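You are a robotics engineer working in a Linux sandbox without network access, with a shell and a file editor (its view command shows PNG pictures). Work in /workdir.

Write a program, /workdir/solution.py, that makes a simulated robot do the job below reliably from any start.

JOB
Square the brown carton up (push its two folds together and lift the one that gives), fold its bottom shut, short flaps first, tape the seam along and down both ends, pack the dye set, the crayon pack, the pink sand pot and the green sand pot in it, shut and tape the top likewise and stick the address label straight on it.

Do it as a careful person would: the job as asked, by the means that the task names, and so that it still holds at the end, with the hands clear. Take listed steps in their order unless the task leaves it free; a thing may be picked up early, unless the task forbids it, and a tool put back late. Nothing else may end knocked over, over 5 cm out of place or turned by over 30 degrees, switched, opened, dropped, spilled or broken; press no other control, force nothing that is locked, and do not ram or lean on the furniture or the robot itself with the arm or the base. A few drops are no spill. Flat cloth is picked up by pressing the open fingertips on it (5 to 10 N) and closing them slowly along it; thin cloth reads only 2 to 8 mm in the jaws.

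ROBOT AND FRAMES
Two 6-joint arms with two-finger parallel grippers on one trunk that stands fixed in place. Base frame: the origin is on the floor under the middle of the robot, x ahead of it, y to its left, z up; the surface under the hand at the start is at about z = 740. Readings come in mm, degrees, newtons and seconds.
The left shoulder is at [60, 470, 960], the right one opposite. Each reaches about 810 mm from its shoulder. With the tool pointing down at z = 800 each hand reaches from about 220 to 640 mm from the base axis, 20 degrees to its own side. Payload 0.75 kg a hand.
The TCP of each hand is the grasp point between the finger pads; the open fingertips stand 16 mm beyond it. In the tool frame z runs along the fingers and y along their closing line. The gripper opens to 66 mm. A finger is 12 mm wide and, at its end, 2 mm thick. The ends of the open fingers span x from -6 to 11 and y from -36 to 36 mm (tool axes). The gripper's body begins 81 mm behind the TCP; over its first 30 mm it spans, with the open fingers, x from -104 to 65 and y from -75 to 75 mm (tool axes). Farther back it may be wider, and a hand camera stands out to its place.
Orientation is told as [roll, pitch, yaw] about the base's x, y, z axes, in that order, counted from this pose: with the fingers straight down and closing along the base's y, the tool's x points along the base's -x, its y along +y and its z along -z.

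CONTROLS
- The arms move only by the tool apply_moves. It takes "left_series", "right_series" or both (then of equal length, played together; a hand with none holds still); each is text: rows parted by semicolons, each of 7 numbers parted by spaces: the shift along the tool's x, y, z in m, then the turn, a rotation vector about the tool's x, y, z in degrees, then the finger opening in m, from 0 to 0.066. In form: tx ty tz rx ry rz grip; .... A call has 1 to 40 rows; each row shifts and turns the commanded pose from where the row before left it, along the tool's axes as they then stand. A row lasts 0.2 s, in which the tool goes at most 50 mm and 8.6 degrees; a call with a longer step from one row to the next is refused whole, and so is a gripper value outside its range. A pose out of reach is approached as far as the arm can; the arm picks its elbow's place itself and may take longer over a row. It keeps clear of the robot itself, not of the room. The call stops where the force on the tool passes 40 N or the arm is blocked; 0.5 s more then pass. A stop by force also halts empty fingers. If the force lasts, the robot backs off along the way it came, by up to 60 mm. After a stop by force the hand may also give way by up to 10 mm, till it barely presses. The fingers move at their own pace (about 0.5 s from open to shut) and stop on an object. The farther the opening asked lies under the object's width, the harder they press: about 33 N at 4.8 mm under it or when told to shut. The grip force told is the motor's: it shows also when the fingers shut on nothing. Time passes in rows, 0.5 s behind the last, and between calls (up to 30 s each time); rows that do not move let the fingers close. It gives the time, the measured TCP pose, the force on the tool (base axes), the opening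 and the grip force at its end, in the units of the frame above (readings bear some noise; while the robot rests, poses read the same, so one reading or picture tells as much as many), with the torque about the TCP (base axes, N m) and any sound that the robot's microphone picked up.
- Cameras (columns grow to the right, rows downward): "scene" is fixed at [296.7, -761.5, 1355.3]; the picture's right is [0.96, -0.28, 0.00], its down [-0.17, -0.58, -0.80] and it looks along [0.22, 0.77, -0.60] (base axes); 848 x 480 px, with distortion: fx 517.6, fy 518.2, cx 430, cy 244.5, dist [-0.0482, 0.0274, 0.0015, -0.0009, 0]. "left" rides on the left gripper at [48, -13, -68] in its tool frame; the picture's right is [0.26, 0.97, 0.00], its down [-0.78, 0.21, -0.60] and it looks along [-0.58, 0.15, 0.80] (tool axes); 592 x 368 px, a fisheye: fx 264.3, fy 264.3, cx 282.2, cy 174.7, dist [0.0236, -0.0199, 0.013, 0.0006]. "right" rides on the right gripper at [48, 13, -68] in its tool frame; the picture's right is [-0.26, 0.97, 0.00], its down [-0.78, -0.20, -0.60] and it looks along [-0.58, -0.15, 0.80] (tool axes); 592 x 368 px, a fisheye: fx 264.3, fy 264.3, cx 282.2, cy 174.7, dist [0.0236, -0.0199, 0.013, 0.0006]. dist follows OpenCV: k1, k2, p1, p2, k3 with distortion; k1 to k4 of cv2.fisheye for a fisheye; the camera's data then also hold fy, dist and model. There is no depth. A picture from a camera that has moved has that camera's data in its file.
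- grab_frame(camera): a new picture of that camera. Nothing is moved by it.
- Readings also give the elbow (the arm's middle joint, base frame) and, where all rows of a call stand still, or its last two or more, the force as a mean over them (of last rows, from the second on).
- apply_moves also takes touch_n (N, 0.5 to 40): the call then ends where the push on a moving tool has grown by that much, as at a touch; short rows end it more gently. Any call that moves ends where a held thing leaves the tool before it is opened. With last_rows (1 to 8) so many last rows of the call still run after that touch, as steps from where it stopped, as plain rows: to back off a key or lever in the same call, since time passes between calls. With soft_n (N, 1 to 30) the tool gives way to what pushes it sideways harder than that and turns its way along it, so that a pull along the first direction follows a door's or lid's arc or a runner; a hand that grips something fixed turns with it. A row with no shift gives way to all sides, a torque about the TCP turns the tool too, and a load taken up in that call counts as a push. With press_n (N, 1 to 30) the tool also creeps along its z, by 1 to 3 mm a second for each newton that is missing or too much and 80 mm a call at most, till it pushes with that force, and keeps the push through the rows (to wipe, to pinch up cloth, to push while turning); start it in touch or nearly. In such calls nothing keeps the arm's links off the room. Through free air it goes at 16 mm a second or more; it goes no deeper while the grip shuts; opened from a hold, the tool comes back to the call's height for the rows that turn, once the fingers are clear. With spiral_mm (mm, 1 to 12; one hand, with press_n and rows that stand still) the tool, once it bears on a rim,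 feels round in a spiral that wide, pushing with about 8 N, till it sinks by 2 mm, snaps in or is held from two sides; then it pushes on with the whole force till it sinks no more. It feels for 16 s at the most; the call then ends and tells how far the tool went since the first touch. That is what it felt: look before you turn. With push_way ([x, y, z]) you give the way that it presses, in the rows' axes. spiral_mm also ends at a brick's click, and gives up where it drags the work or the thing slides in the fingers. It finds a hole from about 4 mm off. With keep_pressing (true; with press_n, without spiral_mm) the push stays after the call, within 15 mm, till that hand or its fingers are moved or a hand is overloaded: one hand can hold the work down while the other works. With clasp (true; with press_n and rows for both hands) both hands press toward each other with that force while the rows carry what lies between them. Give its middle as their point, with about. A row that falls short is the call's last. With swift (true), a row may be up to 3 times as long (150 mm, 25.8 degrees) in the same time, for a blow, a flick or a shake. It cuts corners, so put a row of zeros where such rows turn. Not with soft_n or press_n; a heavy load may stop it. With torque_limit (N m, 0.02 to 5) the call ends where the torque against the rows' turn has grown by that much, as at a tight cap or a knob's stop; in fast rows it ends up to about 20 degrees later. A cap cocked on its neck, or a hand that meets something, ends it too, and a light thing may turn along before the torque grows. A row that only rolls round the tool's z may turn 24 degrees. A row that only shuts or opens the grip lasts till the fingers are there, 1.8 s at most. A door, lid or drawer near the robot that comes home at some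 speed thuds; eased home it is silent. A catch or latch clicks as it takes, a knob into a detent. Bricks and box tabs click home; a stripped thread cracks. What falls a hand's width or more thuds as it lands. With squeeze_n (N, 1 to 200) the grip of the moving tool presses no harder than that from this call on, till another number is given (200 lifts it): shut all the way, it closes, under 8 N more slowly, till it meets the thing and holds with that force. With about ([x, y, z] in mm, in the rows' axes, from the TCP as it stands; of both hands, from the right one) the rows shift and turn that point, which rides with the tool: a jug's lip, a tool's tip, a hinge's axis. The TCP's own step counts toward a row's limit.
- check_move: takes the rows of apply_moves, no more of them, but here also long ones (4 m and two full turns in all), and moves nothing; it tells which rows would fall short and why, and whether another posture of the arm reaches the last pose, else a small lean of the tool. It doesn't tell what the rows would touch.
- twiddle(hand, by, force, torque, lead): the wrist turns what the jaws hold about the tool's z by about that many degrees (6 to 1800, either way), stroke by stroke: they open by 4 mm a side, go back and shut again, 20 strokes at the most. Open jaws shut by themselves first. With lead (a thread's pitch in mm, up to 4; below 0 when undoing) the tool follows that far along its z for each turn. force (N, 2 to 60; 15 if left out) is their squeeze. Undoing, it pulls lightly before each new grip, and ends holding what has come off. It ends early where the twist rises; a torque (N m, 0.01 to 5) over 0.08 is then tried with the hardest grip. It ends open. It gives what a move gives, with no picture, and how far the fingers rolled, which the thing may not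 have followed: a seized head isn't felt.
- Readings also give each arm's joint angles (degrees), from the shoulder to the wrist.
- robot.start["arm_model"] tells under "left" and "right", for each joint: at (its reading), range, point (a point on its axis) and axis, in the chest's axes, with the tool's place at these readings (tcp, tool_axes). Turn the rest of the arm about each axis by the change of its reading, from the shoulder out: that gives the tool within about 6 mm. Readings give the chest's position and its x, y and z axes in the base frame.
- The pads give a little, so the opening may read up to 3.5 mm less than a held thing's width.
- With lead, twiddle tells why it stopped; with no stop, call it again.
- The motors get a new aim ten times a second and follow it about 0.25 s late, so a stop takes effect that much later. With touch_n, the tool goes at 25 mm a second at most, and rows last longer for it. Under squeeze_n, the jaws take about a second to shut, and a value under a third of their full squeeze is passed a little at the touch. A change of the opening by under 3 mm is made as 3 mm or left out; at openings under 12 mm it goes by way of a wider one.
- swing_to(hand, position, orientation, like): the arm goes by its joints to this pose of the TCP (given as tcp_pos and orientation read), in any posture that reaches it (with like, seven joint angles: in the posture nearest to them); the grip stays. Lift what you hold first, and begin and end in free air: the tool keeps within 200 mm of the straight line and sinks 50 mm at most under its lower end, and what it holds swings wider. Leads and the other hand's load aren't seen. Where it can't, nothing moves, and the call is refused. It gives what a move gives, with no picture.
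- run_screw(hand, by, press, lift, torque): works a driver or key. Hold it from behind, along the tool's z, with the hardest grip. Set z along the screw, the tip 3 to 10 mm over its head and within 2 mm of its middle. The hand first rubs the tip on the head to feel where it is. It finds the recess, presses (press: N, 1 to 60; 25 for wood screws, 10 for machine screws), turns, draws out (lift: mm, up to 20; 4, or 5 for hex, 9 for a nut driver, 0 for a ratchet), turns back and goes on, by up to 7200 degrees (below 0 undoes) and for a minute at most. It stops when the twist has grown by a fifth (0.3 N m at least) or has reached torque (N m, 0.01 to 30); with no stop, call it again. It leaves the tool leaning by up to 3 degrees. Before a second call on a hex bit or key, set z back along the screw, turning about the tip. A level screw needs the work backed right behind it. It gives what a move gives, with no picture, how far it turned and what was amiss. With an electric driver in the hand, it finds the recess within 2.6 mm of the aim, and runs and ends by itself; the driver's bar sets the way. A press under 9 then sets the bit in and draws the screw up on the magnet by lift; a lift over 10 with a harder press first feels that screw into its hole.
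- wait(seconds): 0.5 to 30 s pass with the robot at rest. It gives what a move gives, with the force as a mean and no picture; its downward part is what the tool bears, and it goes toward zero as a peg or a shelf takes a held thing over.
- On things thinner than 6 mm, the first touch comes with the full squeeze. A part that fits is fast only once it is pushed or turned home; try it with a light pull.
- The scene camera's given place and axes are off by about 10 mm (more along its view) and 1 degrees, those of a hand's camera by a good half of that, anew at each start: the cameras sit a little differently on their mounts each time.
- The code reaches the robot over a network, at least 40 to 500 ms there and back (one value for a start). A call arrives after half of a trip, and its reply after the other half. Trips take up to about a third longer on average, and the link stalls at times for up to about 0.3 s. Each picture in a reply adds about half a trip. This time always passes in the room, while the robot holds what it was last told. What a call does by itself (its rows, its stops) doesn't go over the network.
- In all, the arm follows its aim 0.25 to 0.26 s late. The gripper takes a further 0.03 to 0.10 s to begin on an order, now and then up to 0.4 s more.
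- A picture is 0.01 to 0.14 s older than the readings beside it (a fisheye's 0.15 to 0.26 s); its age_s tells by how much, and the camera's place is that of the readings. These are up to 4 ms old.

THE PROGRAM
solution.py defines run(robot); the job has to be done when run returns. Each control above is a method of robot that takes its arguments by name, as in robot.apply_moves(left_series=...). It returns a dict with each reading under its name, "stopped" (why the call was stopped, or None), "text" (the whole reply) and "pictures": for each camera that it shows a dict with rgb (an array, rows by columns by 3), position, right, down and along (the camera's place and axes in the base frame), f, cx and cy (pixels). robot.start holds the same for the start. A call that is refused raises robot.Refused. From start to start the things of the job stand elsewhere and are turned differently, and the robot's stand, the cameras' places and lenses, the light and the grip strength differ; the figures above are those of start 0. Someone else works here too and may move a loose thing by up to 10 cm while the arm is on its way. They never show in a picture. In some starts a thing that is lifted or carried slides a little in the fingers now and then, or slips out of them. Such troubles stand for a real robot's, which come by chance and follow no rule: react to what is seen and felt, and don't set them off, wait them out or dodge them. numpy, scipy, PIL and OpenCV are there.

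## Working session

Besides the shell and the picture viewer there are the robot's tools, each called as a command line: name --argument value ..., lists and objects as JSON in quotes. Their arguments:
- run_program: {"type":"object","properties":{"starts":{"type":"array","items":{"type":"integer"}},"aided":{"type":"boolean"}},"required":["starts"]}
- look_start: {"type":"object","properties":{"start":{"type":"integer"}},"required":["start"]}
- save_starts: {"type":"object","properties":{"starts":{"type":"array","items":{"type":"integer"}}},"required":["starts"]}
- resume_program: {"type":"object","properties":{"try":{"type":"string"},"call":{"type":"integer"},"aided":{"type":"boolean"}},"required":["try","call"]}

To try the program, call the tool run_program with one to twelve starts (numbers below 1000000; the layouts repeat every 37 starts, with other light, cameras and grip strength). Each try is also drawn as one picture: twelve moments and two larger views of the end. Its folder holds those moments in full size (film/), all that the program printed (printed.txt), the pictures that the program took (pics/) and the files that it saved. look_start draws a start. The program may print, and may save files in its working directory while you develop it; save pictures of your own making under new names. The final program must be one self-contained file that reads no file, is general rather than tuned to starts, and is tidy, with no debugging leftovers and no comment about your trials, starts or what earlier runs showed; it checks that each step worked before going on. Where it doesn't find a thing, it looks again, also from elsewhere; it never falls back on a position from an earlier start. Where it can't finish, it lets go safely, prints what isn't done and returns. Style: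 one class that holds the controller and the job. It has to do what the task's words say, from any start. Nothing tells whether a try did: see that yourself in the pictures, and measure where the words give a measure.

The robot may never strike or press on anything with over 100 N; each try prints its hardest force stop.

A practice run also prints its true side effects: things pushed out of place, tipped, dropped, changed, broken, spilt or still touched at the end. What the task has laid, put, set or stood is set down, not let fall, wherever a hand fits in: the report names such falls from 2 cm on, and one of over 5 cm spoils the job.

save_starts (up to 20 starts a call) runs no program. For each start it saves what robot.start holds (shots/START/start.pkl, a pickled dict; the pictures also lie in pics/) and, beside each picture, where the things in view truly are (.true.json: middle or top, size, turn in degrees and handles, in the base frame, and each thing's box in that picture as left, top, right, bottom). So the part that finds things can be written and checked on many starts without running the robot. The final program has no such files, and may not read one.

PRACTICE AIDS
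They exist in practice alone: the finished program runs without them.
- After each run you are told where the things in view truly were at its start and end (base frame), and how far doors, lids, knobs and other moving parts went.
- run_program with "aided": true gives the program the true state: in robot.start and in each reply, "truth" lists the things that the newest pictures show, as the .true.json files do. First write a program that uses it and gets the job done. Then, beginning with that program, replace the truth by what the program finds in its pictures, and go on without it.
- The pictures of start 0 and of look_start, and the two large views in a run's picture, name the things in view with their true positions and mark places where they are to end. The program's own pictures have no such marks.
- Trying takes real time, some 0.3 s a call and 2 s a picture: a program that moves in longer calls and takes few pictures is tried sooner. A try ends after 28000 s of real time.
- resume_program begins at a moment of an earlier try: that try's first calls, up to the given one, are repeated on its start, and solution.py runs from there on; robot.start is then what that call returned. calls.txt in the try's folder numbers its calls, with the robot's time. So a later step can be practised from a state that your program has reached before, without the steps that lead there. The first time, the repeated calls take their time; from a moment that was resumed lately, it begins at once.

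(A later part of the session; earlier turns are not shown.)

```bash
cd /workdir && cat src/a_head.py src/b_geom.py src/c_init.py src/d_arm.py
```

```text
"""Makes up the carton, packs it, tapes it shut and labels it.

Lengths are in mm, angles in degrees, forces in N. A hand's pose is the place p of its fingertips and its axes R.
The carton's axes are a (along its seam, away from the left arm) and f (out of its back wall).
"""
from itertools import product

import cv2
import numpy as np
from scipy import sparse
from scipy.spatial.transform import Rotation

X, Y, Z = np.eye(3)
O = np.zeros(3)
HANDS = ("left", "right")
OTHER = dict(zip(HANDS, HANDS[::-1]))
MIRROR = {"left": np.array([1., -1, 1]), "right": np.ones(3)}
SHOULDER = np.array([60., -470, 960])
TIP = 16                                                   # from the TCP to the fingertips
LIMITS = np.array([[-175, -104, 2, -175, -105, -175], [175, 70, 178, 175, 126, 175.]])
STIFFNESS = np.array([72., 300, 260, 70, 90, 9])           # of the joints, N m / rad
FRICTION = np.array([.12, .1, .45, .17, .23, .22])         # how far each joint trails its aim, the shoulder by its load
SAG = np.array([0, .145, .08, .28, .21, 0])                # how far each joint gives under the arm's weight, by its load
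BENT = 30                                                  # the elbow's angle near full stretch

TABLE = 740.
LONG, WIDE = 113.5, 78.5                                   # from the carton's middle to the outside of its walls
FLAP = 74
SEAM = -82                                                 # the bearing of the seam that suits the hands
RIM = {"bottom": 913.75, "top": 839.5, "open": 913.}       # height of the side that is up, once shut; of the open top flaps
GOODS = {"pink sand pot": (50, 50, 38), "green sand pot": (50, 50, 38), "dye set": (100, 50, 32), "crayon pack": (92, 52, 22)}
STOWED = {                                                 # u, v and height in the carton; the hand's lean along f, and its shift
    "crayon pack": (44, 15, 18, 1, 26, 28), "dye set": (-16, 12, 11, 1, 26, 28),
    "pink sand pot": (-9, 41, 38, 1, 12, 0), "green sand pot": (-9, -17, 38, -1, 12, 0)}
SIZES = {**GOODS, "flat carton": (374, 244, 13), "tape gun": (307, 125, 58), "label": (76, 114, 75)}
CELL = 5                                                   # of the grid on which things are searched for
COLOURS = {                                                # ranges of hue, saturation and brightness, the table's being 1
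    "pink": [(-42, -12, .18, 1, .55, 9)], "green": [(100, 145, .11, 1, .4, 9)], "purple": [(245, 290, .16, 1, .3, 9)],
    "orange": [(13, 28.5, .25, 1, .6, 9), (13, 35, .56, 1, 1.25, 9)], "brown": [(24, 44, .28, .85, .3, 1.45)],
    "red or orange": [(-8, 14, .3, 1, .35, 9), (0, 35, .53, 1, .3, 9)], "tape": [(10, 40, .42, 1, .12, 1.8)],
    "white": [(0, 360, 0, .14, 1.28, 9)], "grey": [(0, 360, 0, .055, .72, 1.22)], "dark": [(0, 360, 0, 1, 0, .5)]}


def vec(*v):
    return np.array(v, float)


def size(v):
    return float(np.linalg.norm(v))


def unit(v):
    return np.asarray(v, float) / np.linalg.norm(v, axis=-1, keepdims=True)


def sin(deg):
    return np.sin(np.radians(deg))


def cos(deg):
    return np.cos(np.radians(deg))


def wrap(deg, period=360):
    return (deg + period / 2) % period - period / 2


def turn(rotvec):
    """The matrix of a rotation vector in degrees."""
    return cv2.Rodrigues(np.radians(rotvec))[0]


def turn_of(R):
    return Rotation.from_matrix(R).as_rotvec(degrees=True)


def heading(deg):
    return vec(cos(deg), sin(deg), 0)


def bearing(v):
    return float(np.degrees(np.arctan2(v[1], v[0])))


def frame(z, x):
    """Tool axes with the fingers along z and the camera's side toward x."""
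    y = unit(np.cross(z, x))
    return np.column_stack([np.cross(y, unit(z)), y, unit(z)])


def lean(way, deg, side=1):
    """Fingers down, pointing deg toward way and closing across it; the camera trails (side 1) or leads (-1)."""
    return frame(sin(deg) * way - cos(deg) * Z, -side * (cos(deg) * way + sin(deg) * Z))


def goal(p=None, R=None, grip=None, push=None):
    """A waypoint of one hand; what is left out stays as it was."""
    return {k: v for k, v in dict(p=p, R=R, grip=grip, push=push).items() if v is not None}


def forward(hand, q):
    """Fingertips, tool axes, elbow and wrist at the joint angles q."""
    m = MIRROR[hand]
    R = turn(q[0] * Z) @ turn(q[1] * Y)
    elbow = SHOULDER + R @ vec(60, 0, 300)
    R = R @ turn(q[2] * Y)
    wrist = elbow + 300 * R[:, 2]
    R = R @ turn(q[3] * Z) @ turn(q[4] * Y) @ turn(q[5] * Z)
    return m * (wrist + (200 + TIP) * R[:, 2]), m[:, None] * R * m, m * elbow, m * wrist


def inverse(hand, p, R):
    """The joint angles for a pose, with the wrist bent down and bent up; none if it is out of reach."""
    m = MIRROR[hand]
    R = m[:, None] * R * m
    w = m * p - (200 + TIP) * R[:, 2] - SHOULDER
    upper, fore, d = np.hypot(60, 300), 300., size(w)
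    if not 50 < d < upper + fore - 1.5:
        return []
    crook = np.degrees(np.arctan2(60, 300))
    q1 = bearing(w)
    q2 = np.degrees(np.arccos(w[2] / d) - np.arccos((upper ** 2 + d ** 2 - fore ** 2) / (2 * upper * d))) - crook
    q3 = np.degrees(np.arccos((d ** 2 - upper ** 2 - fore ** 2) / (2 * upper * fore))) + crook
    W = (turn(q1 * Z) @ turn((q2 + q3) * Y)).T @ R
    q4, q5, q6 = bearing(W[:, 2]), np.degrees(np.arccos(np.clip(W[2, 2], -1, 1))), bearing((-W[2, 0], W[2, 1]))
    return [vec(q1, q2, q3, q4, q5, q6), vec(q1, q2, q3, wrap(q4 + 180), -q5, wrap(q6 + 180))]


def jacobian(hand, q, lever=O):
    """Shift (mm) of a point that rides with the hand, and turn of the tool (degrees), for a degree of each joint."""
    m = MIRROR[hand]
    p, R, elbow, wrist = forward(hand, q)
    fore = turn(q[0] * Z) @ turn((q[1] + q[2]) * Y)
    axes = vec(Z, fore[:, 1], fore[:, 1], fore[:, 2], fore @ turn(q[3] * Z) @ Y, m * R[:, 2]) * m * m[1]
    arms = p + R @ lever - vec(m * SHOULDER, m * SHOULDER, elbow, wrist, wrist, wrist)
    return np.vstack([np.radians(np.cross(axes, arms)).T, axes.T])


def spare(q):
    """How far the joints are from their nearest limit."""
    return min((q - LIMITS[0]).min(), (LIMITS[1] - q).min()) - 4


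def bend_of(view, angle):
    """The factor by which a fisheye stretches an angle (radians) off its axis."""
    return 1 + sum(k * angle ** (2 * i + 2) for i, k in enumerate(view["dist"]))


def pixels(view, lines):
    """Where sight lines, in the camera's axes, lie in its picture."""
    out = np.hypot(lines[..., 0], lines[..., 1]) + 1e-9
    angle = np.arctan2(out, lines[..., 2])
    return lines[..., :2] * (view["f"] * angle * bend_of(view, np.minimum(angle, 1.3)) / out)[..., None] + (view["cx"], view["cy"])


def sight_lines(view, points):
    flat = (points - (view["cx"], view["cy"])) / view["f"]
    angle = out = np.hypot(*flat.T) + 1e-9
    for _ in range(8):
        angle = out / bend_of(view, angle)
    return np.column_stack([flat * (np.sin(angle) / out)[:, None], np.cos(angle)])


def block(p, yaw, dims, **more):
    """A cuboid with the middle of its underside at p."""
    return dict(p=p, yaw=yaw, dims=vec(*dims), **more)


def corners(b, count=2):
    """Points of a block: its corners, or a finer grid."""
    grid = np.stack(np.meshgrid(*[np.linspace(-.5, .5, count)] * 2, (0, 1)), -1).reshape(-1, 3)
    return b["p"] + grid * b["dims"] @ turn(b["yaw"] * Z).T


def box(u0, u1, v0, v1, w0, w1):
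    return vec(*[(u, v, w) for u in (u0, u1) for v in (v0, v1) for w in (w0, w1)])


def drum(u, v, radius, w0, w1):
    return vec(*[(u + radius * cos(t), v + radius * sin(t), w) for t in range(0, 360, 20) for w in (w0, w1)])


def tube(slant, low, high):
    """The carton's four walls, about the middle of the back one."""
    ring = vec((112, 0), (-112, 0), (-112 - 150 * cos(slant), -155 * sin(slant)), (112 - 150 * cos(slant), -155 * sin(slant)))
    return vec(*[[(*ring[k], z) for k in (i - 1, i) for z in (low, high)] for i in range(4)])


def carton_parts(form, angle):
    """The carton from its middle on the table: lying or standing with walls aslant, or square with its long flaps raised."""
    if form == "lying":
        return (tube(angle, -122, 122) + (150 * cos(angle), 155 * sin(angle) + 2, 0))[..., [0, 2, 1]]
    if form == "standing":
        return tube(angle, 0, 246) + (0, 77, 0)
    high, inner = RIM[form] - TABLE, max(77 - FLAP * cos(angle), 0)
    return [np.vstack([box(-LONG, LONG, -WIDE, WIDE, 0, high), box(-109, 109, -inner, inner, high, high + FLAP * sin(angle))])]


def lain(points, roll, pitch, height):
    return points @ turn(-roll * X) @ turn(-pitch * Y) + height * Z


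def floor_grid(height):
    return np.stack(np.broadcast_arrays(np.arange(150, 800, CELL)[:, None], np.arange(-800, 620, CELL), height), -1)


def gap(points, blocks):
    """How near the points come to the blocks; below 0, how far they lie within."""
    nearest = np.inf
    for b in blocks:
        out = np.abs((points - b["p"]) @ turn(b["yaw"] * Z) - b["dims"] * Z / 2) - b["dims"] / 2
        nearest = min(nearest, (np.linalg.norm(np.maximum(out, 0), axis=1) + np.minimum(out[:, :2].max(1), 0) * (out[:, 2] <= 0)).min())
    return nearest


def fingers(opening):
    """Points on the outside of the fingers, in the tool's axes."""
    return vec(*[(x, side * (opening / 2 + 2 + .38 * h), -h) for h in (0, 15, 30, 50, 75)
                 for x in (-6 - .29 * h, 11 + .23 * h) for side in (-1, 1)])


BODY = np.vstack([corners(block(vec(-8, 0, -125), 0, (55, 154, 30)), 4),       # the fingers' rail
                  corners(block(vec(45, 0, -115), 0, (40, 52, 25))),           # the hand's camera
                  corners(block(vec(-74, 0, -165), 0, (77, 60, 53)), 3)])      # the bracket opposite
WRIST = np.vstack([drum(0, 0, 38, -h - 25, -h)[::5] for h in (150, 200)])
GUN_AXES = lean(X, 37).T                                                       # of the held tape gun, in the tool's axes
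ROLLER = vec(180, -33, 20)                                                     # from the fingertips, in the gun's axes
TAPE = [drum(0, 0, 12.5, -24, 24), drum(-108, 58, 50, -24, 24),                # on the gun, from its roller
        np.vstack([drum(0, 0, 10, -24, 24), drum(-71, 88, 1, -24, 24)])]
GUN = [drum(32.5, 8.5, 50.5, -24, 23), box(-153, -20, -26, -7.5, -15, 15),     # roll, handle and loose tape, from its middle
       np.vstack([drum(70, 38, 1, -24, 21), drum(141, -50, 10, -24, 21)])]
GUN_BACK = [np.maximum(drum(40, 10, 42, -24, -16), (0, 24, -99)),               # what its plate leaves to be seen
            box(-153, -44, -26, -7.5, -15, 15)]
FLAT = (0, 0, 29)                                                              # how a thing lies: its roll, pitch and height
GUN_LIES = FLAT, (-90, -20.5, 49), (-90, 48, 85), (90, -7, 45), (180, 0, 28)
LOOKS = {                                                                      # colour, its height, and convex parts that show it
    "pink sand pot": ("pink", 36, {FLAT: [drum(0, 0, 24, 0, 38)]}),
    "green sand pot": ("green", 36, {FLAT: [drum(0, 0, 24, 0, 38)]}),
    "dye set": ("purple", 30, {FLAT: [box(-50, 50, -25, 25, 0, 32)]}),
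    "crayon pack": ("orange", 20, {FLAT: [box(-46, 46, -26, 26, 0, 22)]}),
    "flat carton": ("brown", 10, {FLAT: [box(-187, 187, -122, 122, 2, 10)]}),
    "tape gun": ("red or orange", 46, {lie: [lain(part, *lie) for part in (GUN_BACK if lie[0] == 180 else GUN)] for lie in GUN_LIES}),
    "label": ("white", 75, {FLAT: [box(-38, 38, -57, 57, 75, 75)]})}
DECK = block(vec(-125, 0, 0), 0, (600, 1400, 830))


class Packer:
    """The controller and the job."""

    def __init__(self, robot):
        self.robot, self.reply, self.heard = robot, robot.start, ""
        self.error = {h: np.zeros(12) for h in HANDS}          # joint offsets, then the camera's shift and turn
        self.trim = {h: np.zeros(6) for h in HANDS}
        self.lever = {h: O for h in HANDS}                     # where a push acts, in the tool's axes
        self.state = {h: dict(grip=66.) for h in HANDS}
        self.slant, self.trouble = 2, ""                       # of the carton's walls; what last went wrong
        self.aim, self.unsure, self.things, self.grey, self.gun_home = {}, set(), {}, {}, None
        self.trail, self.creased = [], False                   # the held tape gun's way out; whether the back flap is folded
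        for h in HANDS:
            self.resync(h)

    # ------------------------------------------------------------------ arms

    def call(self, name, **args):
        try:
            reply = getattr(self.robot, name)(**args)
        except self.robot.Refused as refusal:
            self.halt(refusal)
        if "left_tcp_pos" in reply:
            self.reply = reply
        self.heard += str(reply.get("heard", ""))
        return reply

    def halt(self, why):
        """A stop sets the aims of both arms anew."""
        for hand in HANDS:
            self.resync(hand)
        raise RuntimeError(why)

    def read_joints(self, hand):
        return np.delete(vec(*self.reply[hand + "_joint angles"]), 2)

    def pose(self, hand):
        """Where the hand truly is, as far as the calibration knows."""
        return forward(hand, self.read_joints(hand) + self.error[hand][:6])[:2]

    def opening(self, hand):
        return self.reply[hand + "_grip_width"]

    def force(self, hand):
        return vec(*self.reply[hand + "_wrist_force"])

    def want(self, hand):
        return self.state[hand]["p"]

    def lack(self, hand):
        return size(self.pose(hand)[0] - self.want(hand))

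    def resync(self, hand):
        """After a stop the arm's aim is only roughly known: it holds the hand where it stands."""
        q = self.read_joints(hand) + self.error[hand][:6]
        self.state[hand].update(zip("pR", forward(hand, q)), q=q, push=O, way=np.zeros(6))
        self.trim[hand] = np.zeros(6)
        self.aim[hand] = self.aim_for(hand, self.state[hand])
        self.unsure.add(hand)

    def take_aim(self, hand):
        """In free air, tells the arm outright the aim that it is thought to have."""
        p, R = self.aim[hand]
        angles = Rotation.from_matrix(R * vec(-1, 1, -1)).as_euler("xyz", degrees=True)
        self.call("swing_to", hand=hand, position=p.tolist(), orientation=angles.tolist(), like=self.reply[hand + "_joint angles"])
        self.unsure.discard(hand)

    def solve(self, hand, p, R, near=None, bend=0):
        """Joint angles within the limits for a pose, nearest to near; bend picks the wrist's side. None if there are none."""
        near = self.state[hand]["q"] if near is None else near
        found = [q for q in inverse(hand, p, R) if spare(q) > 0 and q[4] * bend >= 0]
        return min(found, key=lambda q: np.abs(q - near)[3:].sum(), default=None)

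    def follow(self, hand, p, R, near):
        """Joint angles for a pose that the arm comes to smoothly from near."""
        found = [near + wrap(q - near) for q in inverse(hand, p, R)]
        return min(found, key=lambda q: np.abs(q - near)[3:].sum(), default=None)

    def line(self, hand, a, b, rows):
        """Joint angles along the straight way from state a to state b; the wrist rolls the way that its limits allow."""
        D = a["R"].T @ b["R"]
        axis = np.cross(Z, D[:, 2])
        swing = unit(axis) * np.degrees(np.arctan2(size(axis), D[2, 2])) if size(axis) > 1e-8 else O
        short = turn_of(turn(-swing) @ D)[2]
        for roll in (short, short - np.copysign(360, short))[:1 + (abs(short) > 60)]:
            path = [a["q"]]
            for t in np.arange(1, rows + 1) / rows:
                q = self.follow(hand, a["p"] + (b["p"] - a["p"]) * t, a["R"] @ turn(swing * t) @ turn(roll * t * Z), path[-1])
                if q is None or spare(q) < -2:
                    break
                path.append(q)
            else:
                return path
        return self.arc(hand, a, b, rows, 0)

    def steady(self, path):
        """Whether the wrist keeps away from its straight posture, where its joints would whirl."""
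        return min(abs(q[4]) for q in path) > 10

    def arc(self, hand, a, b, rows, bend):
        """Joint angles along a way on which the working point goes straight and the wrist turns evenly, but not while straight."""
        q = self.solve(hand, b["p"], b["R"], a["q"], bend)
        if q is None:
            raise RuntimeError(f"the {hand} hand can't reach {np.round(b['p'])}")
        path, lever = np.linspace(a["q"], q, rows + 1), self.lever[hand]
        if a["q"][4] * q[4] < 0:
            pace = np.cumsum(np.clip(abs(path[1:, 4] + path[:-1, 4]) / 24 - .5, .05, 1))
            path[1:, 3::2] = path[0, 3::2] + np.outer(pace / pace[-1], (q - path[0])[3::2])
        for q, point in zip(path[1:-1], np.linspace(a["p"] + a["R"] @ lever, b["p"] + b["R"] @ lever, rows + 1)[1:]):
            for _ in range(6):
                p, R = forward(hand, q)[:2]
                J = jacobian(hand, q, lever)[:3, :3]
                q[:3] += np.linalg.solve(J.T @ J + np.eye(3), J.T @ (point - p - R @ lever))
                q[2] = max(q[2], min(a["q"][2], path[-1][2], BENT))
        return list(path)

    def plan(self, paths, step=35., spin=7., fly=None):
        """The states of the hands row by row. With fly (the wrist's bend, or 0) the arms go by their joints."""
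        paths = {h: [p] if isinstance(p, dict) else p for h, p in paths.items()}
        states = {h: [self.state[h]] for h in paths}
        for i in range(max(map(len, paths.values()))):
            ends = {h: (states[h][-1], {**states[h][-1], **(p[i] if i < len(p) else {})}) for h, p in paths.items()}

            straight = {h: fly is None and self.steady(self.line(h, *ends[h], 8)) for h in paths}

            def route(h, n):
                return self.line(h, *ends[h], n) if straight[h] else self.arc(h, *ends[h], n, fly or 0)

            rows = 1
            for h, (a, b) in ends.items():
                qs = route(h, 8)
                poses = [forward(h, q)[:2] for q in qs]
                rows = max(rows, size(b["push"] - a["push"]) / 5, np.abs(np.diff(qs, axis=0)).max() * 8 / (2 * spin),
                           *(8 * max(size(p1 - p0) / step, size(turn_of(R0.T @ R1)) / spin)
                             for (p0, R0), (p1, R1) in zip(poses, poses[1:])))
            rows = int(np.ceil(rows - 1e-3))
            for h, (a, b) in ends.items():
                for k, q in enumerate(route(h, rows)[1:], 1):
                    last = states[h][-1]
                    states[h].append(dict(zip("pR", forward(h, q)), q=q, grip=b["grip"],
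                                          push=a["push"] + (b["push"] - a["push"]) * k / rows,
                                          way=np.clip(last["way"] + (q - last["q"]) / .12, -1, 1)))
        return {h: s[1:] for h, s in states.items()}

    def aim_for(self, hand, state):
        """The aim that brings the soft, offset joints to a state and makes the hand push as it says."""
        load = jacobian(hand, state["q"], -130 * Z)[2]
        q = state["q"] - self.error[hand][:6] + self.trim[hand] + SAG * load + state["way"] * FRICTION * vec(1, abs(load[1]), 1, 1, 1, 1)
        if state["push"].any():
            torque = np.degrees(jacobian(hand, state["q"], self.lever[hand])[:3].T @ state["push"])
            q = q + np.degrees(torque / 1000 / STIFFNESS)
        p, R = forward(hand, q)[:2]
        return p - TIP * R[:, 2], R

    def move(self, left=None, right=None, step=35., spin=7., fly=None, hold=0, tries=3):
        """Takes the hands through their waypoints. A stop on the way is an error; a flight that goes astray is planned anew."""
        states = self.plan({h: p for h, p in zip(HANDS, (left, right)) if p is not None}, step, spin, fly)
        rows, last = [], dict(self.aim)
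        for now in zip(*(s + s[-1:] * hold for s in states.values())):
            now = dict(zip(states, now))
            aims = {h: self.aim_for(h, s) for h, s in now.items()}
            steps = {h: (p - last[h][0], turn_of(last[h][1].T @ R)) for h, (p, R) in aims.items()}
            parts = 1 + int(max(max(size(d) / 49, size(r) / 8.4) for d, r in steps.values()))
            for t in np.arange(1, parts + 1) / parts:
                rows.append({h: (last[h][0] + d * t, last[h][1] @ turn(r * t), now[h]) for h, (d, r) in steps.items()})
            last.update(aims)
        for first in range(0, len(rows), 40):
            series = {}
            for h in states:
                text = []
                for p, R, self.state[h] in (row[h] for row in rows[first:first + 40]):
                    p0, R0 = self.aim[h]
                    numbers = (*R0.T @ (p - p0) / 1000, *turn_of(R0.T @ R), self.state[h]["grip"] / 1000)
                    text.append(" ".join(f"{v:.6f}" for v in numbers))
                    self.aim[h] = p, R
                series[h + "_series"] = ";".join(text)
            reply = self.call("apply_moves", **series)
            short = [k for k in reply if "out of reach" in k]
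            if short and not reply["stopped"] and fly is not None and tries > 1:
                for h in states:
                    self.resync(h)
                    self.take_aim(h)
                return self.move(left, right, step, spin, fly, hold, tries - 1)
            if reply["stopped"] or short:
                self.halt(reply["stopped"] or short[0])
        for h in states:
            self.state[h]["q"] = self.follow(h, self.want(h), self.state[h]["R"], self.read_joints(h))

    def go(self, hand, *path, **options):
        self.move(**{hand: list(path)}, **options)

    def ease_off(self, hand):
        """Lifts fingertips that bear on the table just clear of it."""
        for _ in range(3):
            if self.force(hand)[2] > 12:
                self.go(hand, goal(self.want(hand) + 2.5 * Z))

    def set_down(self, hand, p):
        """Lowers what a hand holds to p; if it has slid in the fingers, it may land a little sooner."""
        try:
            self.go(hand, goal(p, push=O), step=7, hold=1)
        except RuntimeError as trouble:
            self.check(size(self.want(hand) - p) < 35, trouble)

    def wait_for(self, done, seconds):
        for _ in range(int(seconds / 1.5)):
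            if done():
                break
            self.call("wait", seconds=1.2)
        return done()

    def settle(self, *hands, tolerance=1.5):
        """Takes up what the hands, in free air, still lack of their places."""
        weight = vec(1, 1, 1, 3, 3, 3)
        for _ in range(3):
            off = [h for h in hands if self.lack(h) > tolerance]
            if not off:
                break
            for h in off:
                (p, R), state = self.pose(h), self.state[h]
                J = jacobian(h, state["q"]) * weight[:, None]
                lack = np.linalg.solve(J.T @ J + np.eye(6), J.T @ (np.r_[state["p"] - p, turn_of(state["R"] @ R.T)] * weight))
                big = np.abs(lack) > .08
                self.trim[h] = np.clip(self.trim[h] + lack * big, -1.5, 1.5)
                state["way"] = np.where(big, np.sign(lack), state["way"])
            self.move(**{h: goal() for h in off}, hold=1)
            tolerance += .7

    def reaches(self, hand, p, R, bend=0):
        """Whether the hand gets to a pose with its elbow still bent and its wrist off the robot's deck."""
        q = self.solve(hand, p, R, bend=bend)
        if q is None or q[2] < BENT:
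            return False
        wrist = forward(hand, q)[3]
        return gap(p + BODY @ R.T, [DECK]) > 18 and (wrist[0] > 215 or wrist[2] > 885)

    def ease(self, hand, obstacles, *poses):
        """How well a hand gets to some poses, by its room and by its joints' reserve; below 0 if it hardly does."""
        if not all(self.reaches(hand, g["p"], g["R"], 1) for g in poses):
            return -99
        joints = [self.solve(hand, g["p"], g["R"], bend=1) for g in poses]
        room = min(gap(g["p"] + np.vstack([fingers(g["grip"]), BODY, WRIST]) @ g["R"].T, obstacles) for g in poses)
        reserve = min(min(q[2] - BENT, spare(q) - 3, q[4] - 14, 25) for q in joints)
        unwinds = np.ptp(joints, axis=0).max() > 220
        return min(room - 4, 12) + reserve / 5 - 50 * (room < 4) - 14 * (reserve < 0) - 30 * unwinds

    def fly(self, left=None, right=None, over=None, bend=1, **options):
        """Takes hands far through free air: up to the height over, across, and down to their goals."""
        goals = {h: g for h, g in zip(HANDS, (left, right)) if g is not None}
        path = {h: [g] for h, g in goals.items()}
        if over:
            for h, g in goals.items():
                self.trim[h] = np.zeros(6)
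                path[h] = [self.raised(h, self.state[h], over), self.raised(h, g, over), g]
            self.move(**{h: goal(p[0]["p"], p[0]["R"], push=O) for h, p in path.items()}, fly=0)
            path = {h: p[1:] for h, p in path.items()}
            for h in goals:
                if h in self.unsure or self.lack(h) > 12:
                    self.take_aim(h)
        self.move(**path, fly=bend, **options)

    def raised(self, hand, pose, height):
        """A pose lifted to a height; it is drawn toward the shoulder and turned upright as far as the arm needs."""
        R = pose["R"]
        for _ in range(8):
            p = vec(*pose["p"][:2], max(pose["p"][2], height))
            wrist = p - (200 + TIP) * R[:, 2] - MIRROR[hand] * SHOULDER
            excess = size(wrist[:2]) - np.sqrt(597 ** 2 - wrist[2] ** 2)
            if excess > 0 and p[2] > pose["p"][2]:
                p[:2] -= unit(wrist[:2]) * excess
            if self.solve(hand, p, R) is not None:
                break
            R = turn(turn_of(self.rest(hand)["R"] @ R.T) / 6) @ R
        return goal(p, R, pose.get("grip"), pose.get("push"))
```

```bash
cd /workdir && cat src/e_sight.py src/f_find.py src/j_job.py
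```

```text
    # ------------------------------------------------------------------ cameras

    def look(self, hand):
        """Takes a picture with a resting hand's camera."""
        picture = self.call("grab_frame", camera=hand)["pictures"][hand]
        q = self.read_joints(hand)
        p, R = forward(hand, q)[:2]
        axes = np.column_stack([picture[k] for k in ("right", "down", "along")])
        return dict(picture, hand=hand, q=q, opening=self.opening(hand), mount=(R.T @ (picture["position"] - p), R.T @ axes))

    def camera(self, view):
        """The calibrated place and axes of the camera that took a picture."""
        error = self.error[view["hand"]]
        p, R = forward(view["hand"], view["q"] + error[:6] + view.get("play", 0))[:2]
        return p + R @ (view["mount"][0] + error[6:9]), R @ turn(error[9:]) @ view["mount"][1]

    def facing(self, hand, p, target, side):
        """A waypoint at p, or as near as the hand gets, from which its camera, on the side with that bearing, sees target."""
        for _ in range(20):
            R = frame(target - p, heading(side)) @ turn(18 * Y)
            if self.reaches(hand, p, R, 1):
                break
            p = p + .12 * (self.rest(hand)["p"] - p) * (1, 1, 0)
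        return goal(p, R, 66)

    def rest(self, hand):
        return goal(MIRROR[hand] * vec(400, -330, 1000), lean(X, 5), 66)

    def survey(self):
        """Circles both hands over the table and photographs it from many postures."""
        views = []
        for k, side in enumerate((50, -30, 20, -70, -10, 40, -55, 70)):
            out = vec(70 * cos(45 * k), 140 * sin(45 * k), 90 * (k % 2))
            self.fly(self.facing("left", vec(360, 200, 945) + out, vec(450, 110 + out[1] / 2, TABLE), 180 + side),
                     self.facing("right", vec(360, -300, 945) + out, vec(450, -280 + out[1] / 2, TABLE), 180 - side),
                     over=None if k else 1000, hold=2)
            views += map(self.look, HANDS)
        return views

    def matches(self, views):
        """The sight lines, in the cameras' axes, of the spots that two pictures have in common, and those pictures' numbers."""
        sift, spots, found = cv2.SIFT_create(1200, contrastThreshold=.02), [], []
        for view in views:
            grey = cv2.cvtColor(view["rgb"], cv2.COLOR_RGB2GRAY)
            lit = cv2.blur(grey, (9, 9)) > .4 * np.percentile(grey, 75)
            points, marks = sift.detectAndCompute(grey, cv2.erode(np.uint8(lit), np.ones((5, 5))))
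            lines = sight_lines(view, vec(*[k.pt for k in points]) - .25)
            origin, axes = self.camera(view)
            spots.append((origin, lines, lines @ axes.T, np.sqrt(marks / marks.sum(1, keepdims=True))))
        for i, (origin_i, own_i, lines_i, marks_i) in enumerate(spots):
            for j, (origin_j, own_j, lines_j, marks_j) in enumerate(spots[:i]):
                base = unit(origin_j - origin_i)
                possible = (abs(unit(np.cross(lines_i, base)) @ lines_j.T) < .2) & ((lines_i @ base)[:, None] > lines_j @ base - .1)
                unlike = np.sqrt(np.maximum(2 - 2 * possible * (marks_i @ marks_j.T), 0))
                best, (first, second) = unlike.argmin(1), np.partition(unlike, 1, axis=1)[:, :2].T
                good = (first < np.minimum(.72 * second, .45)) & (unlike.argmin(0)[best] == np.arange(len(best)))
                found.append((own_i[good], own_j[best[good]], np.tile([i, j], (good.sum(), 1))))
        return [np.vstack(column) for column in zip(*found)]

    def calibrate(self, views):
        """Finds the joints' offsets and the cameras' mounts with which the pictures' sight lines meet, those of the table on it."""
        def misses(a, b, base):
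            """By how many pixels two sight lines miss each other, and how high over the first camera they come nearest."""
            na, nb, across = np.cross(base, a), np.cross(base, b), np.cross(a, b)
            return np.stack([views[0]["f"] * (na * b).sum(1) / np.sqrt((na ** 2 + nb ** 2).sum(1)),
                             a[:, 2] * (nb * across).sum(1) / ((across ** 2).sum(1) + 1e-6)])

        own_a, own_b, pairs = self.matches(views)
        n, e = len(views), 1e-4
        x, effect = np.zeros(24 + 6 * n), np.zeros((6 * n, 24 + 6 * n))
        prior = 1 / np.r_[[1.5, 1, 1, 2.5, 2.5, 2.5, 5, 5, 5, .5, .5, .5] * 2, [.08] * 6 * n] ** 2
        for i, view in enumerate(views):
            rows, k = slice(6 * i, 6 * i + 6), 12 * HANDS.index(view["hand"])
            effect[rows, k:k + 6] = effect[rows, 24 + 6 * i:30 + 6 * i] = jacobian(view["hand"], view["q"], view["mount"][0])
            effect[rows, k + 6:k + 12] = np.kron(np.eye(2), forward(view["hand"], view["q"])[1])
        cells = np.repeat(np.arange(2 * len(pairs)), 12), np.tile((6 * pairs[:, :, None] + np.arange(6)).ravel(), 2)
        for scale in (20, 15, 10, 7, 5, 4, 3, 2, 1.5, 1, 1, 1, 1, 1, 1):
            origins, axes = (np.array(v)[pairs] for v in zip(*map(self.camera, views)))
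            a, b = np.einsum("nij,nj->ni", axes[:, 0], own_a), np.einsum("nij,nj->ni", axes[:, 1], own_b)
            base = origins[:, 1] - origins[:, 0]
            off = misses(a, b, base)
            shift, turn_a, turn_b = (np.stack([(misses(*nudged(e * d)) - off) / e for d in np.eye(3)], -1) for nudged in (
                lambda d: (a, b, base + d), lambda d: (a @ turn(d).T, b, base), lambda d: (a, b @ turn(d).T, base)))
            off[1] += origins[:, 0, 2] - TABLE
            weight = np.tile(1 / (1 + (off[0] / scale) ** 2) / scale, (2, 1))
            weight[1] *= (scale < 3) * (abs(off[1]) < 5) * (abs((a * b).sum(1)) < .98) / (1 + (off[1] / 2 / scale) ** 2)
            slopes = np.dstack([vec(O, Z)[:, None] - shift, turn_a, shift, turn_b]) * weight[..., None]
            J = sparse.csr_matrix((slopes.ravel(), cells), (off.size, 6 * n))
            x -= np.linalg.solve(effect.T @ (J.T @ J @ effect) + np.diag(prior), effect.T @ (J.T @ (weight * off).ravel()) + prior * x)
            self.error = dict(zip(HANDS, x[:24].reshape(2, 12).copy()))
            for view, play in zip(views, x[24:].reshape(n, 6).copy()):
                view["play"] = play
        for hand in HANDS:
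            self.resync(hand)
        self.check(np.mean(abs(off[0]) < 1.5) > .5, "the pictures of the table don't agree")

    # ------------------------------------------------------------------ finding things

    def balance(self, views):
        """Takes the table's grey as the measure of each camera's colours."""
        for hand in HANDS:
            seen = np.vstack([self.sample(v, v["rgb"], floor_grid(TABLE)[30:75, 40:220]).reshape(-1, 3) for v in views if v["hand"] == hand])
            top = seen.max(1)
            self.grey[hand] = np.median(seen[(top > .6 * np.percentile(top, 75)) & (np.ptp(seen, axis=1) < .22 * top)], axis=0)

    def sample(self, view, image, points):
        origin, axes = self.camera(view)
        return cv2.remap(image, np.float32(pixels(view, (points - origin) @ axes)), None, cv2.INTER_LINEAR)

    def evidence(self, view, colour):
        """A picture of 1 where it shows the colour, of -1 where it shows another, and of 0 where it tells nothing."""
        rgb = cv2.GaussianBlur(np.float32(view["rgb"] / self.grey[view["hand"]]), (3, 3), .7)
        hue, strength, light = cv2.split(cv2.cvtColor(rgb, cv2.COLOR_RGB2HSV))

        def shows(name):
            return np.any([((hue - h0) % 360 <= h1 - h0) & (s0 <= strength) & (strength <= s1) & (v0 <= light) & (light <= v1)
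                           for h0, h1, s0, s1, v0, v1 in COLOURS[name]], axis=0)

        own = cv2.morphologyEx(np.uint8(shows(colour)), cv2.MORPH_CLOSE, np.ones((3, 3)))
        enclosed = cv2.drawContours(0 * own, cv2.findContours(own, cv2.RETR_EXTERNAL, cv2.CHAIN_APPROX_SIMPLE)[0], -1, 1, cv2.FILLED)
        silent = enclosed | shows("dark") | shows("white") & (colour != LOOKS["tape gun"][0])
        return np.float32(np.where(own, 1, np.where(silent, 0, -1)))

    def plan_view(self, views, colour, height):
        """What the pictures tell of a colour at each place over the table."""
        layers = np.array([self.sample(v, self.evidence(v, colour), floor_grid(height)) for v in views])
        return layers.sum(0) / (abs(layers).sum(0) + .5)

    def fit(self, views, colour, shape, guess, steps, rounds=3):
        """Varies the numbers of a shape, a list of convex parts, till its outline covers the colour best in all pictures.

        Gives the numbers, the share (from -1 to 1) by which the pictures agree inside that outline, and the sum of that.
        """
        points, sights = np.vstack(shape(*guess)), []
        middle, radius = (points.min(0) + points.max(0)) / 2, size(np.ptp(points, axis=0)) / 2 + 30
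        for view in views:
            origin, axes = self.camera(view)
            axes, half = frame(middle - origin, axes[:, 0]), np.tan(np.arcsin(min(radius / size(middle - origin), .88)))
            lines = np.stack(np.broadcast_arrays(*np.meshgrid(*[np.linspace(-half, half, 201)] * 2), 1), -1)
            sights.append((origin, axes, half, self.sample(view, self.evidence(view, colour), origin + lines @ axes.T)))

        def covered(numbers):
            parts, inside = shape(*numbers), []
            for origin, axes, half, seen in sights:
                mask = np.zeros((201, 201), np.uint8)
                for part in parts:
                    P = (part - origin) @ axes
                    cv2.fillConvexPoly(mask, cv2.convexHull(np.int32(1600 * (P[:, :2] / np.maximum(P[:, 2:], 5) / half + 1))), 1, shift=4)
                inside.append(seen[mask > 0])
            return np.concatenate(inside)

        best, score = vec(*guess), covered(guess).sum()
        moves = np.diag(steps)[np.nonzero(steps)]
        for scale in (4, 2, 1, .5, .25):
            for _ in range(12):
                before = score
                for move in np.vstack([moves, -moves]) * scale:
                    tried = covered(best + move).sum()
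                    if tried > score:
                        best, score = best + move, tried
                if score == before:
                    break
        if rounds > 1 and abs(np.vstack(shape(*best)) - points).max() > 20:
            return self.fit(views, colour, shape, best, steps, rounds - 1)
        inside = covered(best)
        return best, score / (abs(inside).sum() + .1 * len(inside) / len(views) + 1), score

    def locate(self, views, name, within=np.inf):
        """Searches for a thing, anywhere and however it lies, or near where it was. Notes and gives it as a block, or gives None."""
        colour, height, lies = LOOKS[name]
        seen, places, found = self.plan_view(views, colour, TABLE + height), floor_grid(TABLE).reshape(-1, 3), []
        was, gun, yaws = self.things.get(name, block(O, 0, O)), name == "tape gun", range(0, 360, 10)
        near = (np.linalg.norm(places - was["p"], axis=1) < within) & (places[:, 1] < (-100 if gun else np.inf)) & (places[:, 0] > self.edges[0] + 15)
        if gun and within < np.inf:
            lies, yaws = {FLAT: lies[FLAT]}, was["yaw"] + np.arange(-40, 41, 10)
        for lie, parts in lies.items():
            def shape(x, y, yaw):
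                return [vec(x, y, TABLE) + part @ turn(yaw * Z).T for part in parts]

            tries = []
            for yaw in yaws:
                mask = np.zeros((101, 101), np.float32)
                for part in shape(0, 0, yaw):
                    cv2.fillConvexPoly(mask, cv2.convexHull(np.int32(part[:, 1::-1] / CELL + 50.5)), 1)
                mask = 1.7 * mask - .7 * cv2.dilate(mask, np.ones((7, 7)))
                match = cv2.filter2D(seen, -1, mask, borderType=cv2.BORDER_CONSTANT).ravel()[near]
                tries.append((match.max(), *places[near][match.argmax(), :2], yaw))
            numbers, share, score = self.fit(views, colour, shape, max(tries)[1:], (2, 2, 0 if "pot" in name else 2))
            found.append((score * abs(share), share, *numbers, lie))
        _, share, x, y, yaw, lie = max(found)
        if share < (.3 if gun else .15):
            return None
        yaw = wrap(yaw) if gun else wrap(yaw + 60, 180) - 60 if name == "flat carton" else wrap(yaw + 90, 180) - 90
        self.things[name] = block(vec(x, y, TABLE), yaw, SIZES[name], lie=lie)
        return self.things[name]

    def search(self, hand, name):
        """Looks for a thing from high over the hand's half of the table, and from other places if that doesn't show it."""
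        views, m = [], MIRROR[hand]
        for stands in (((440, -560, 160), (250, -430, 180), (440, -300, 200), (400, -150, 220)),
                       ((300, -620, 200), (520, -440, 220), (280, -250, 150))):
            for x, y, side in stands:
                self.fly(**{hand: self.facing(hand, m * vec(330, y, 1050), m * vec(x, y, TABLE), m[1] * side)}, over=1040, hold=2)
                views.append(self.look(hand))
            if self.locate(views, name):
                return self.things[name]
        raise RuntimeError(f"the {name} isn't to be seen")

    def hover(self, hand, name, pose, over):
        """Takes a hand to its waypoint pose(thing) over a thing and finds that anew. Gives it, or None if it has been moved."""
        before = pose(self.things[name])
        self.fly(**{**{h: self.rest(h) for h in HANDS if not self.state[h]["push"].any()}, hand: before}, over=over, hold=2)
        thing = self.locate([self.look(hand)], name, 130)
        if not thing:
            self.search(hand, name)
        elif size(pose(thing)["p"] - before["p"]) < 14 and size(turn_of(pose(thing)["R"].T @ before["R"])) < 10:
            return thing
        return None

    def look_at(self, centre, aside=-50, hands=HANDS):
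        """Pictures of a place on the carton from its ends."""
        self.fly(**{h: self.facing(h, centre + vec(aside, -190, 170) * MIRROR[h], centre, 225 * MIRROR[h][1]) for h in hands},
                 over=centre[2] + 130, hold=2)
        return list(map(self.look, hands))

    def find_carton(self, form, angle=0, hands=HANDS):
        """Corrects the carton's place. Gives the angle of its walls or of its long flaps."""
        def shape(x, y, yaw, angle):
            return [vec(x, y, TABLE) + part @ turn(yaw * Z).T for part in carton_parts(form, angle)]

        points, views = np.vstack(shape(*self.middle[:2], self.yaw, angle)), []
        for aside in (-50, 20):
            views += self.look_at(vec(*points.mean(0)[:2], points[:, 2].max() - 70), aside, hands)
            (x, y, yaw, angle), share, _ = self.fit(views, "brown", shape, (*self.middle[:2], self.yaw, angle), (2, 2, 1, 2))
            if share > .7 and len(views) > 1:
                break
        self.check(share > .6, "the carton isn't where and as it should be")
        self.set_carton(vec(x, y), yaw)
        return angle

    def table_edges(self, views):
        """The x of the table's front edge and the y of its left edge."""
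        seen, grid = self.plan_view(views, "grey", TABLE), floor_grid(TABLE)
        front = np.cumsum(np.percentile(seen[:, 100:210], 70, axis=1)[:60]).argmin()
        left = 200 + np.cumsum(np.percentile(seen[front + 4:front + 50], 70, axis=0)[200:]).argmax()
        return grid[front, left, :2]

    # ------------------------------------------------------------------ the job

    def check(self, good, trouble):
        if not good:
            raise RuntimeError(trouble)

    def attempt(self, action):
        """Tells whether an action worked, and keeps its trouble if not."""
        try:
            action()
        except Exception as trouble:
            self.trouble = str(trouble)
            print(f"That didn't work: {trouble}")
            return False
        return True

    def persist(self, action, tries, look_again=None):
        """Tries an action till it works; after each failure the hands let go."""
        for left in reversed(range(tries)):
            if self.attempt(action):
                return
            self.check(left, self.trouble)
            self.let_go()
            if look_again:
                look_again()

    def let_go(self):
        """Puts the tape gun down, opens the fingers where they hold something and lifts both hands clear."""
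        if self.lever["right"].any():
            self.leave_gun()
        self.move(*[goal(grip=min(self.opening(h) + 25, 66), push=O) for h in HANDS], hold=2)
        self.fly(*[self.raised(h, self.state[h], self.want(h)[2] + 40) for h in HANDS], bend=0, step=15)
        self.fly(*map(self.rest, HANDS), over=1020)

    def take_stock(self):
        """Calibrates the arms and finds everything on the table."""
        views = self.survey()
        self.calibrate(views)
        self.balance(views)
        self.edges = self.table_edges(views)
        for name in LOOKS:
            if not self.locate(views, name):
                self.search("right" if name in ("tape gun", "flat carton") else "left", name)
        label, self.flat = self.things["label"], self.things.pop("flat carton")
        self.things["feeder"] = block(label["p"] + 26 * heading(label["yaw"] + 90), label["yaw"], (120, 118, 74))

    def fixtures(self):
        return [self.things[name] for name in ("label", "feeder", "tape gun")]

    def choose_station(self):
        """Where the carton is worked on, and how far left of that it is packed. Gives the zones that this takes."""
        fixed, found = self.fixtures(), []
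        for x, y in product(range(350, 411, 10), range(-50, 21, 10)):
            self.set_carton(vec(x, y), SEAM)
            above = [(vec(*g["p"][:2], 943) - d * self.a, g["R"], d) for g in map(self.stowed, GOODS) for d in range(0, 120, 10)]
            aside = max((d + 10 for p, R, d in above if not self.reaches("left", p, R)), default=0)
            zones = [block(self.spot(0, 0, TABLE), SEAM + k, (280, 116, 99)) for k in (0, 45, 90, 135)]
            zones += [block(self.spot(u, 0, TABLE), SEAM, dims) for u, dims in (
                (30, (400, 170, 99)), (-aside, (240, 170, 99)), (-aside - 180, (140, 60, 99)))]
            room = min(gap(corners(b, 7), zones) for b in fixed)
            cost = abs(x - 378) / 4 + abs(y + 5) / 6 + max(self.edges[0] + 100 - x, 0) / 2 - 2 * min(room, 18)
            found.append((cost, x, y, aside, zones))
        _, x, y, self.aside, zones = min(found)
        self.station = vec(x, y, 0)
        self.set_carton(self.station, SEAM)
        self.open_carton = self.outline(-self.aside, RIM["open"], 14)
        return zones

    def squaring_ease(self, flat):
        """How well the hands can square the carton up where it lies."""
        a, (x, y, _), fixed = heading(flat["yaw"]), flat["p"], self.fixtures()
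        near, far = flat["p"] - 195 * a, flat["p"] + 197 * a
        room = min(gap(corners(b, 7), [flat]) for b in fixed)
        return (min(self.ease("left", fixed, goal(near, lean(a, 30), 66), goal(near + 11 * Z, lean(a, 52), 66)),
                    self.ease("right", fixed, goal(far, lean(-a, 42), 66)), 4 * room - 8, 13)
                - max(abs(flat["yaw"] + 90) - 7, 0) - max(abs(x - 440) - 35, 0) / 4 - max(self.edges[0] + 110 - x, -190 - y, 0) / 4)

    def choose_place(self):
        """Where the carton is squared up."""
        found = [(self.squaring_ease(self.flat), -1, self.flat)]
        for x, y, yaw in product(range(380, 481, 20), range(-240, -39, 20), (-97, -90, -83)):
            place = block(vec(x, y, TABLE), yaw, self.flat["dims"])
            cost = size(place["p"] - self.flat["p"]) / 60 + abs(yaw + 90) / 7 + abs(x - 440) / 40 + 3
            found.append((self.squaring_ease(place) - cost, len(found), place))
        return max(found)[2]

    def make_room(self):
        """Moves the goods out of the way of the carton and the hands."""
        flat = self.flat
        self.place = place = self.choose_place()
        zones = [block(flat["p"] + t * (place["p"] - flat["p"]), flat["yaw"] + t * (place["yaw"] - flat["yaw"]), (380, 250, 99))
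                 for t in np.linspace(0, 1, 5)]
        zones += self.choose_station() + [{**place, "dims": vec(680, 110, 99)}]
        for _ in range(16):
            amiss = [name for name in GOODS if gap(corners(self.things[name], 4), zones[1:]) < 3
                     or self.packing_grip(name, self.things[name])[0] < 0]
            if not amiss:
                return
            order = sorted(amiss, key=lambda name: 6 * ("pot" in name) - self.parking_grip(name, self.things[name])[0])
            self.check(any(self.attempt(lambda: self.park(name, zones)) for name in order), "there is no room to work")
        raise RuntimeError("the goods don't get out of the way")

    def open_up(self):
        """Slides the flat carton to its place, opens it and stands it up."""
        self.set_carton(self.flat["p"] - 75 * heading(self.flat["yaw"]), self.flat["yaw"])
        for _ in range(12):
            self.slant = self.find_carton("lying", self.slant)
            self.flat = {**self.flat, "p": self.spot(75, 0, TABLE), "yaw": self.yaw}
            if self.slant > 20:
                self.stand_up(self.slant, self.station + 120 * heading(SEAM), SEAM)
                return
            if size(self.flat["p"] - self.place["p"]) > 15 or abs(self.yaw - self.place["yaw"]) > 4:
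                self.drag(self.flat, self.place)
            else:
                self.square_up()
                self.slant = 30
        raise RuntimeError("the carton doesn't open")

    def erect(self):
        """Opens the carton and stands it up square, bottom up. If it slips on the way, it may have landed either way."""
        def find_standing():
            self.find_carton("standing", self.slant)

        for _ in range(5):
            if not self.attempt(self.open_up):
                self.let_go()
            if self.attempt(find_standing):
                return self.persist(lambda: self.lock_square(120), 3, find_standing)
        raise RuntimeError("the carton doesn't stand")

    def fill(self):
        """Turns the carton over and packs it."""
        self.find_carton("bottom")
        self.turn_over(self.station - self.aside * heading(SEAM))
        self.find_open()
        for name in STOWED:
            self.pack(name)
        del self.things["carton"]
        if self.aside:
            self.shove("left", self.aside)
        self.find_carton("open")

    def steps(self):
        return [("finding the things", self.take_stock), ("making room", self.make_room), ("squaring the carton up", self.erect),
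                ("folding the bottom", lambda: self.shut("bottom")), ("taping the bottom", lambda: self.tape("bottom")),
                ("packing", self.fill), ("folding the top", lambda: self.shut("top")), ("taping the top", lambda: self.tape("top")),
                ("putting the tape gun back", self.restore_gun), ("sticking the label on", self.label)]

    def work(self):
        """Does the steps in their order, as far as they succeed, and takes the hands away."""
        steps = self.steps()
        while steps and self.attempt(steps[0][1]):
            steps.pop(0)
        print("Not done: " + ", ".join(name for name, _ in steps) if steps else "The carton is packed, taped and labelled.")
        self.attempt(self.let_go)


def run(robot):
    Packer(robot).work()
```

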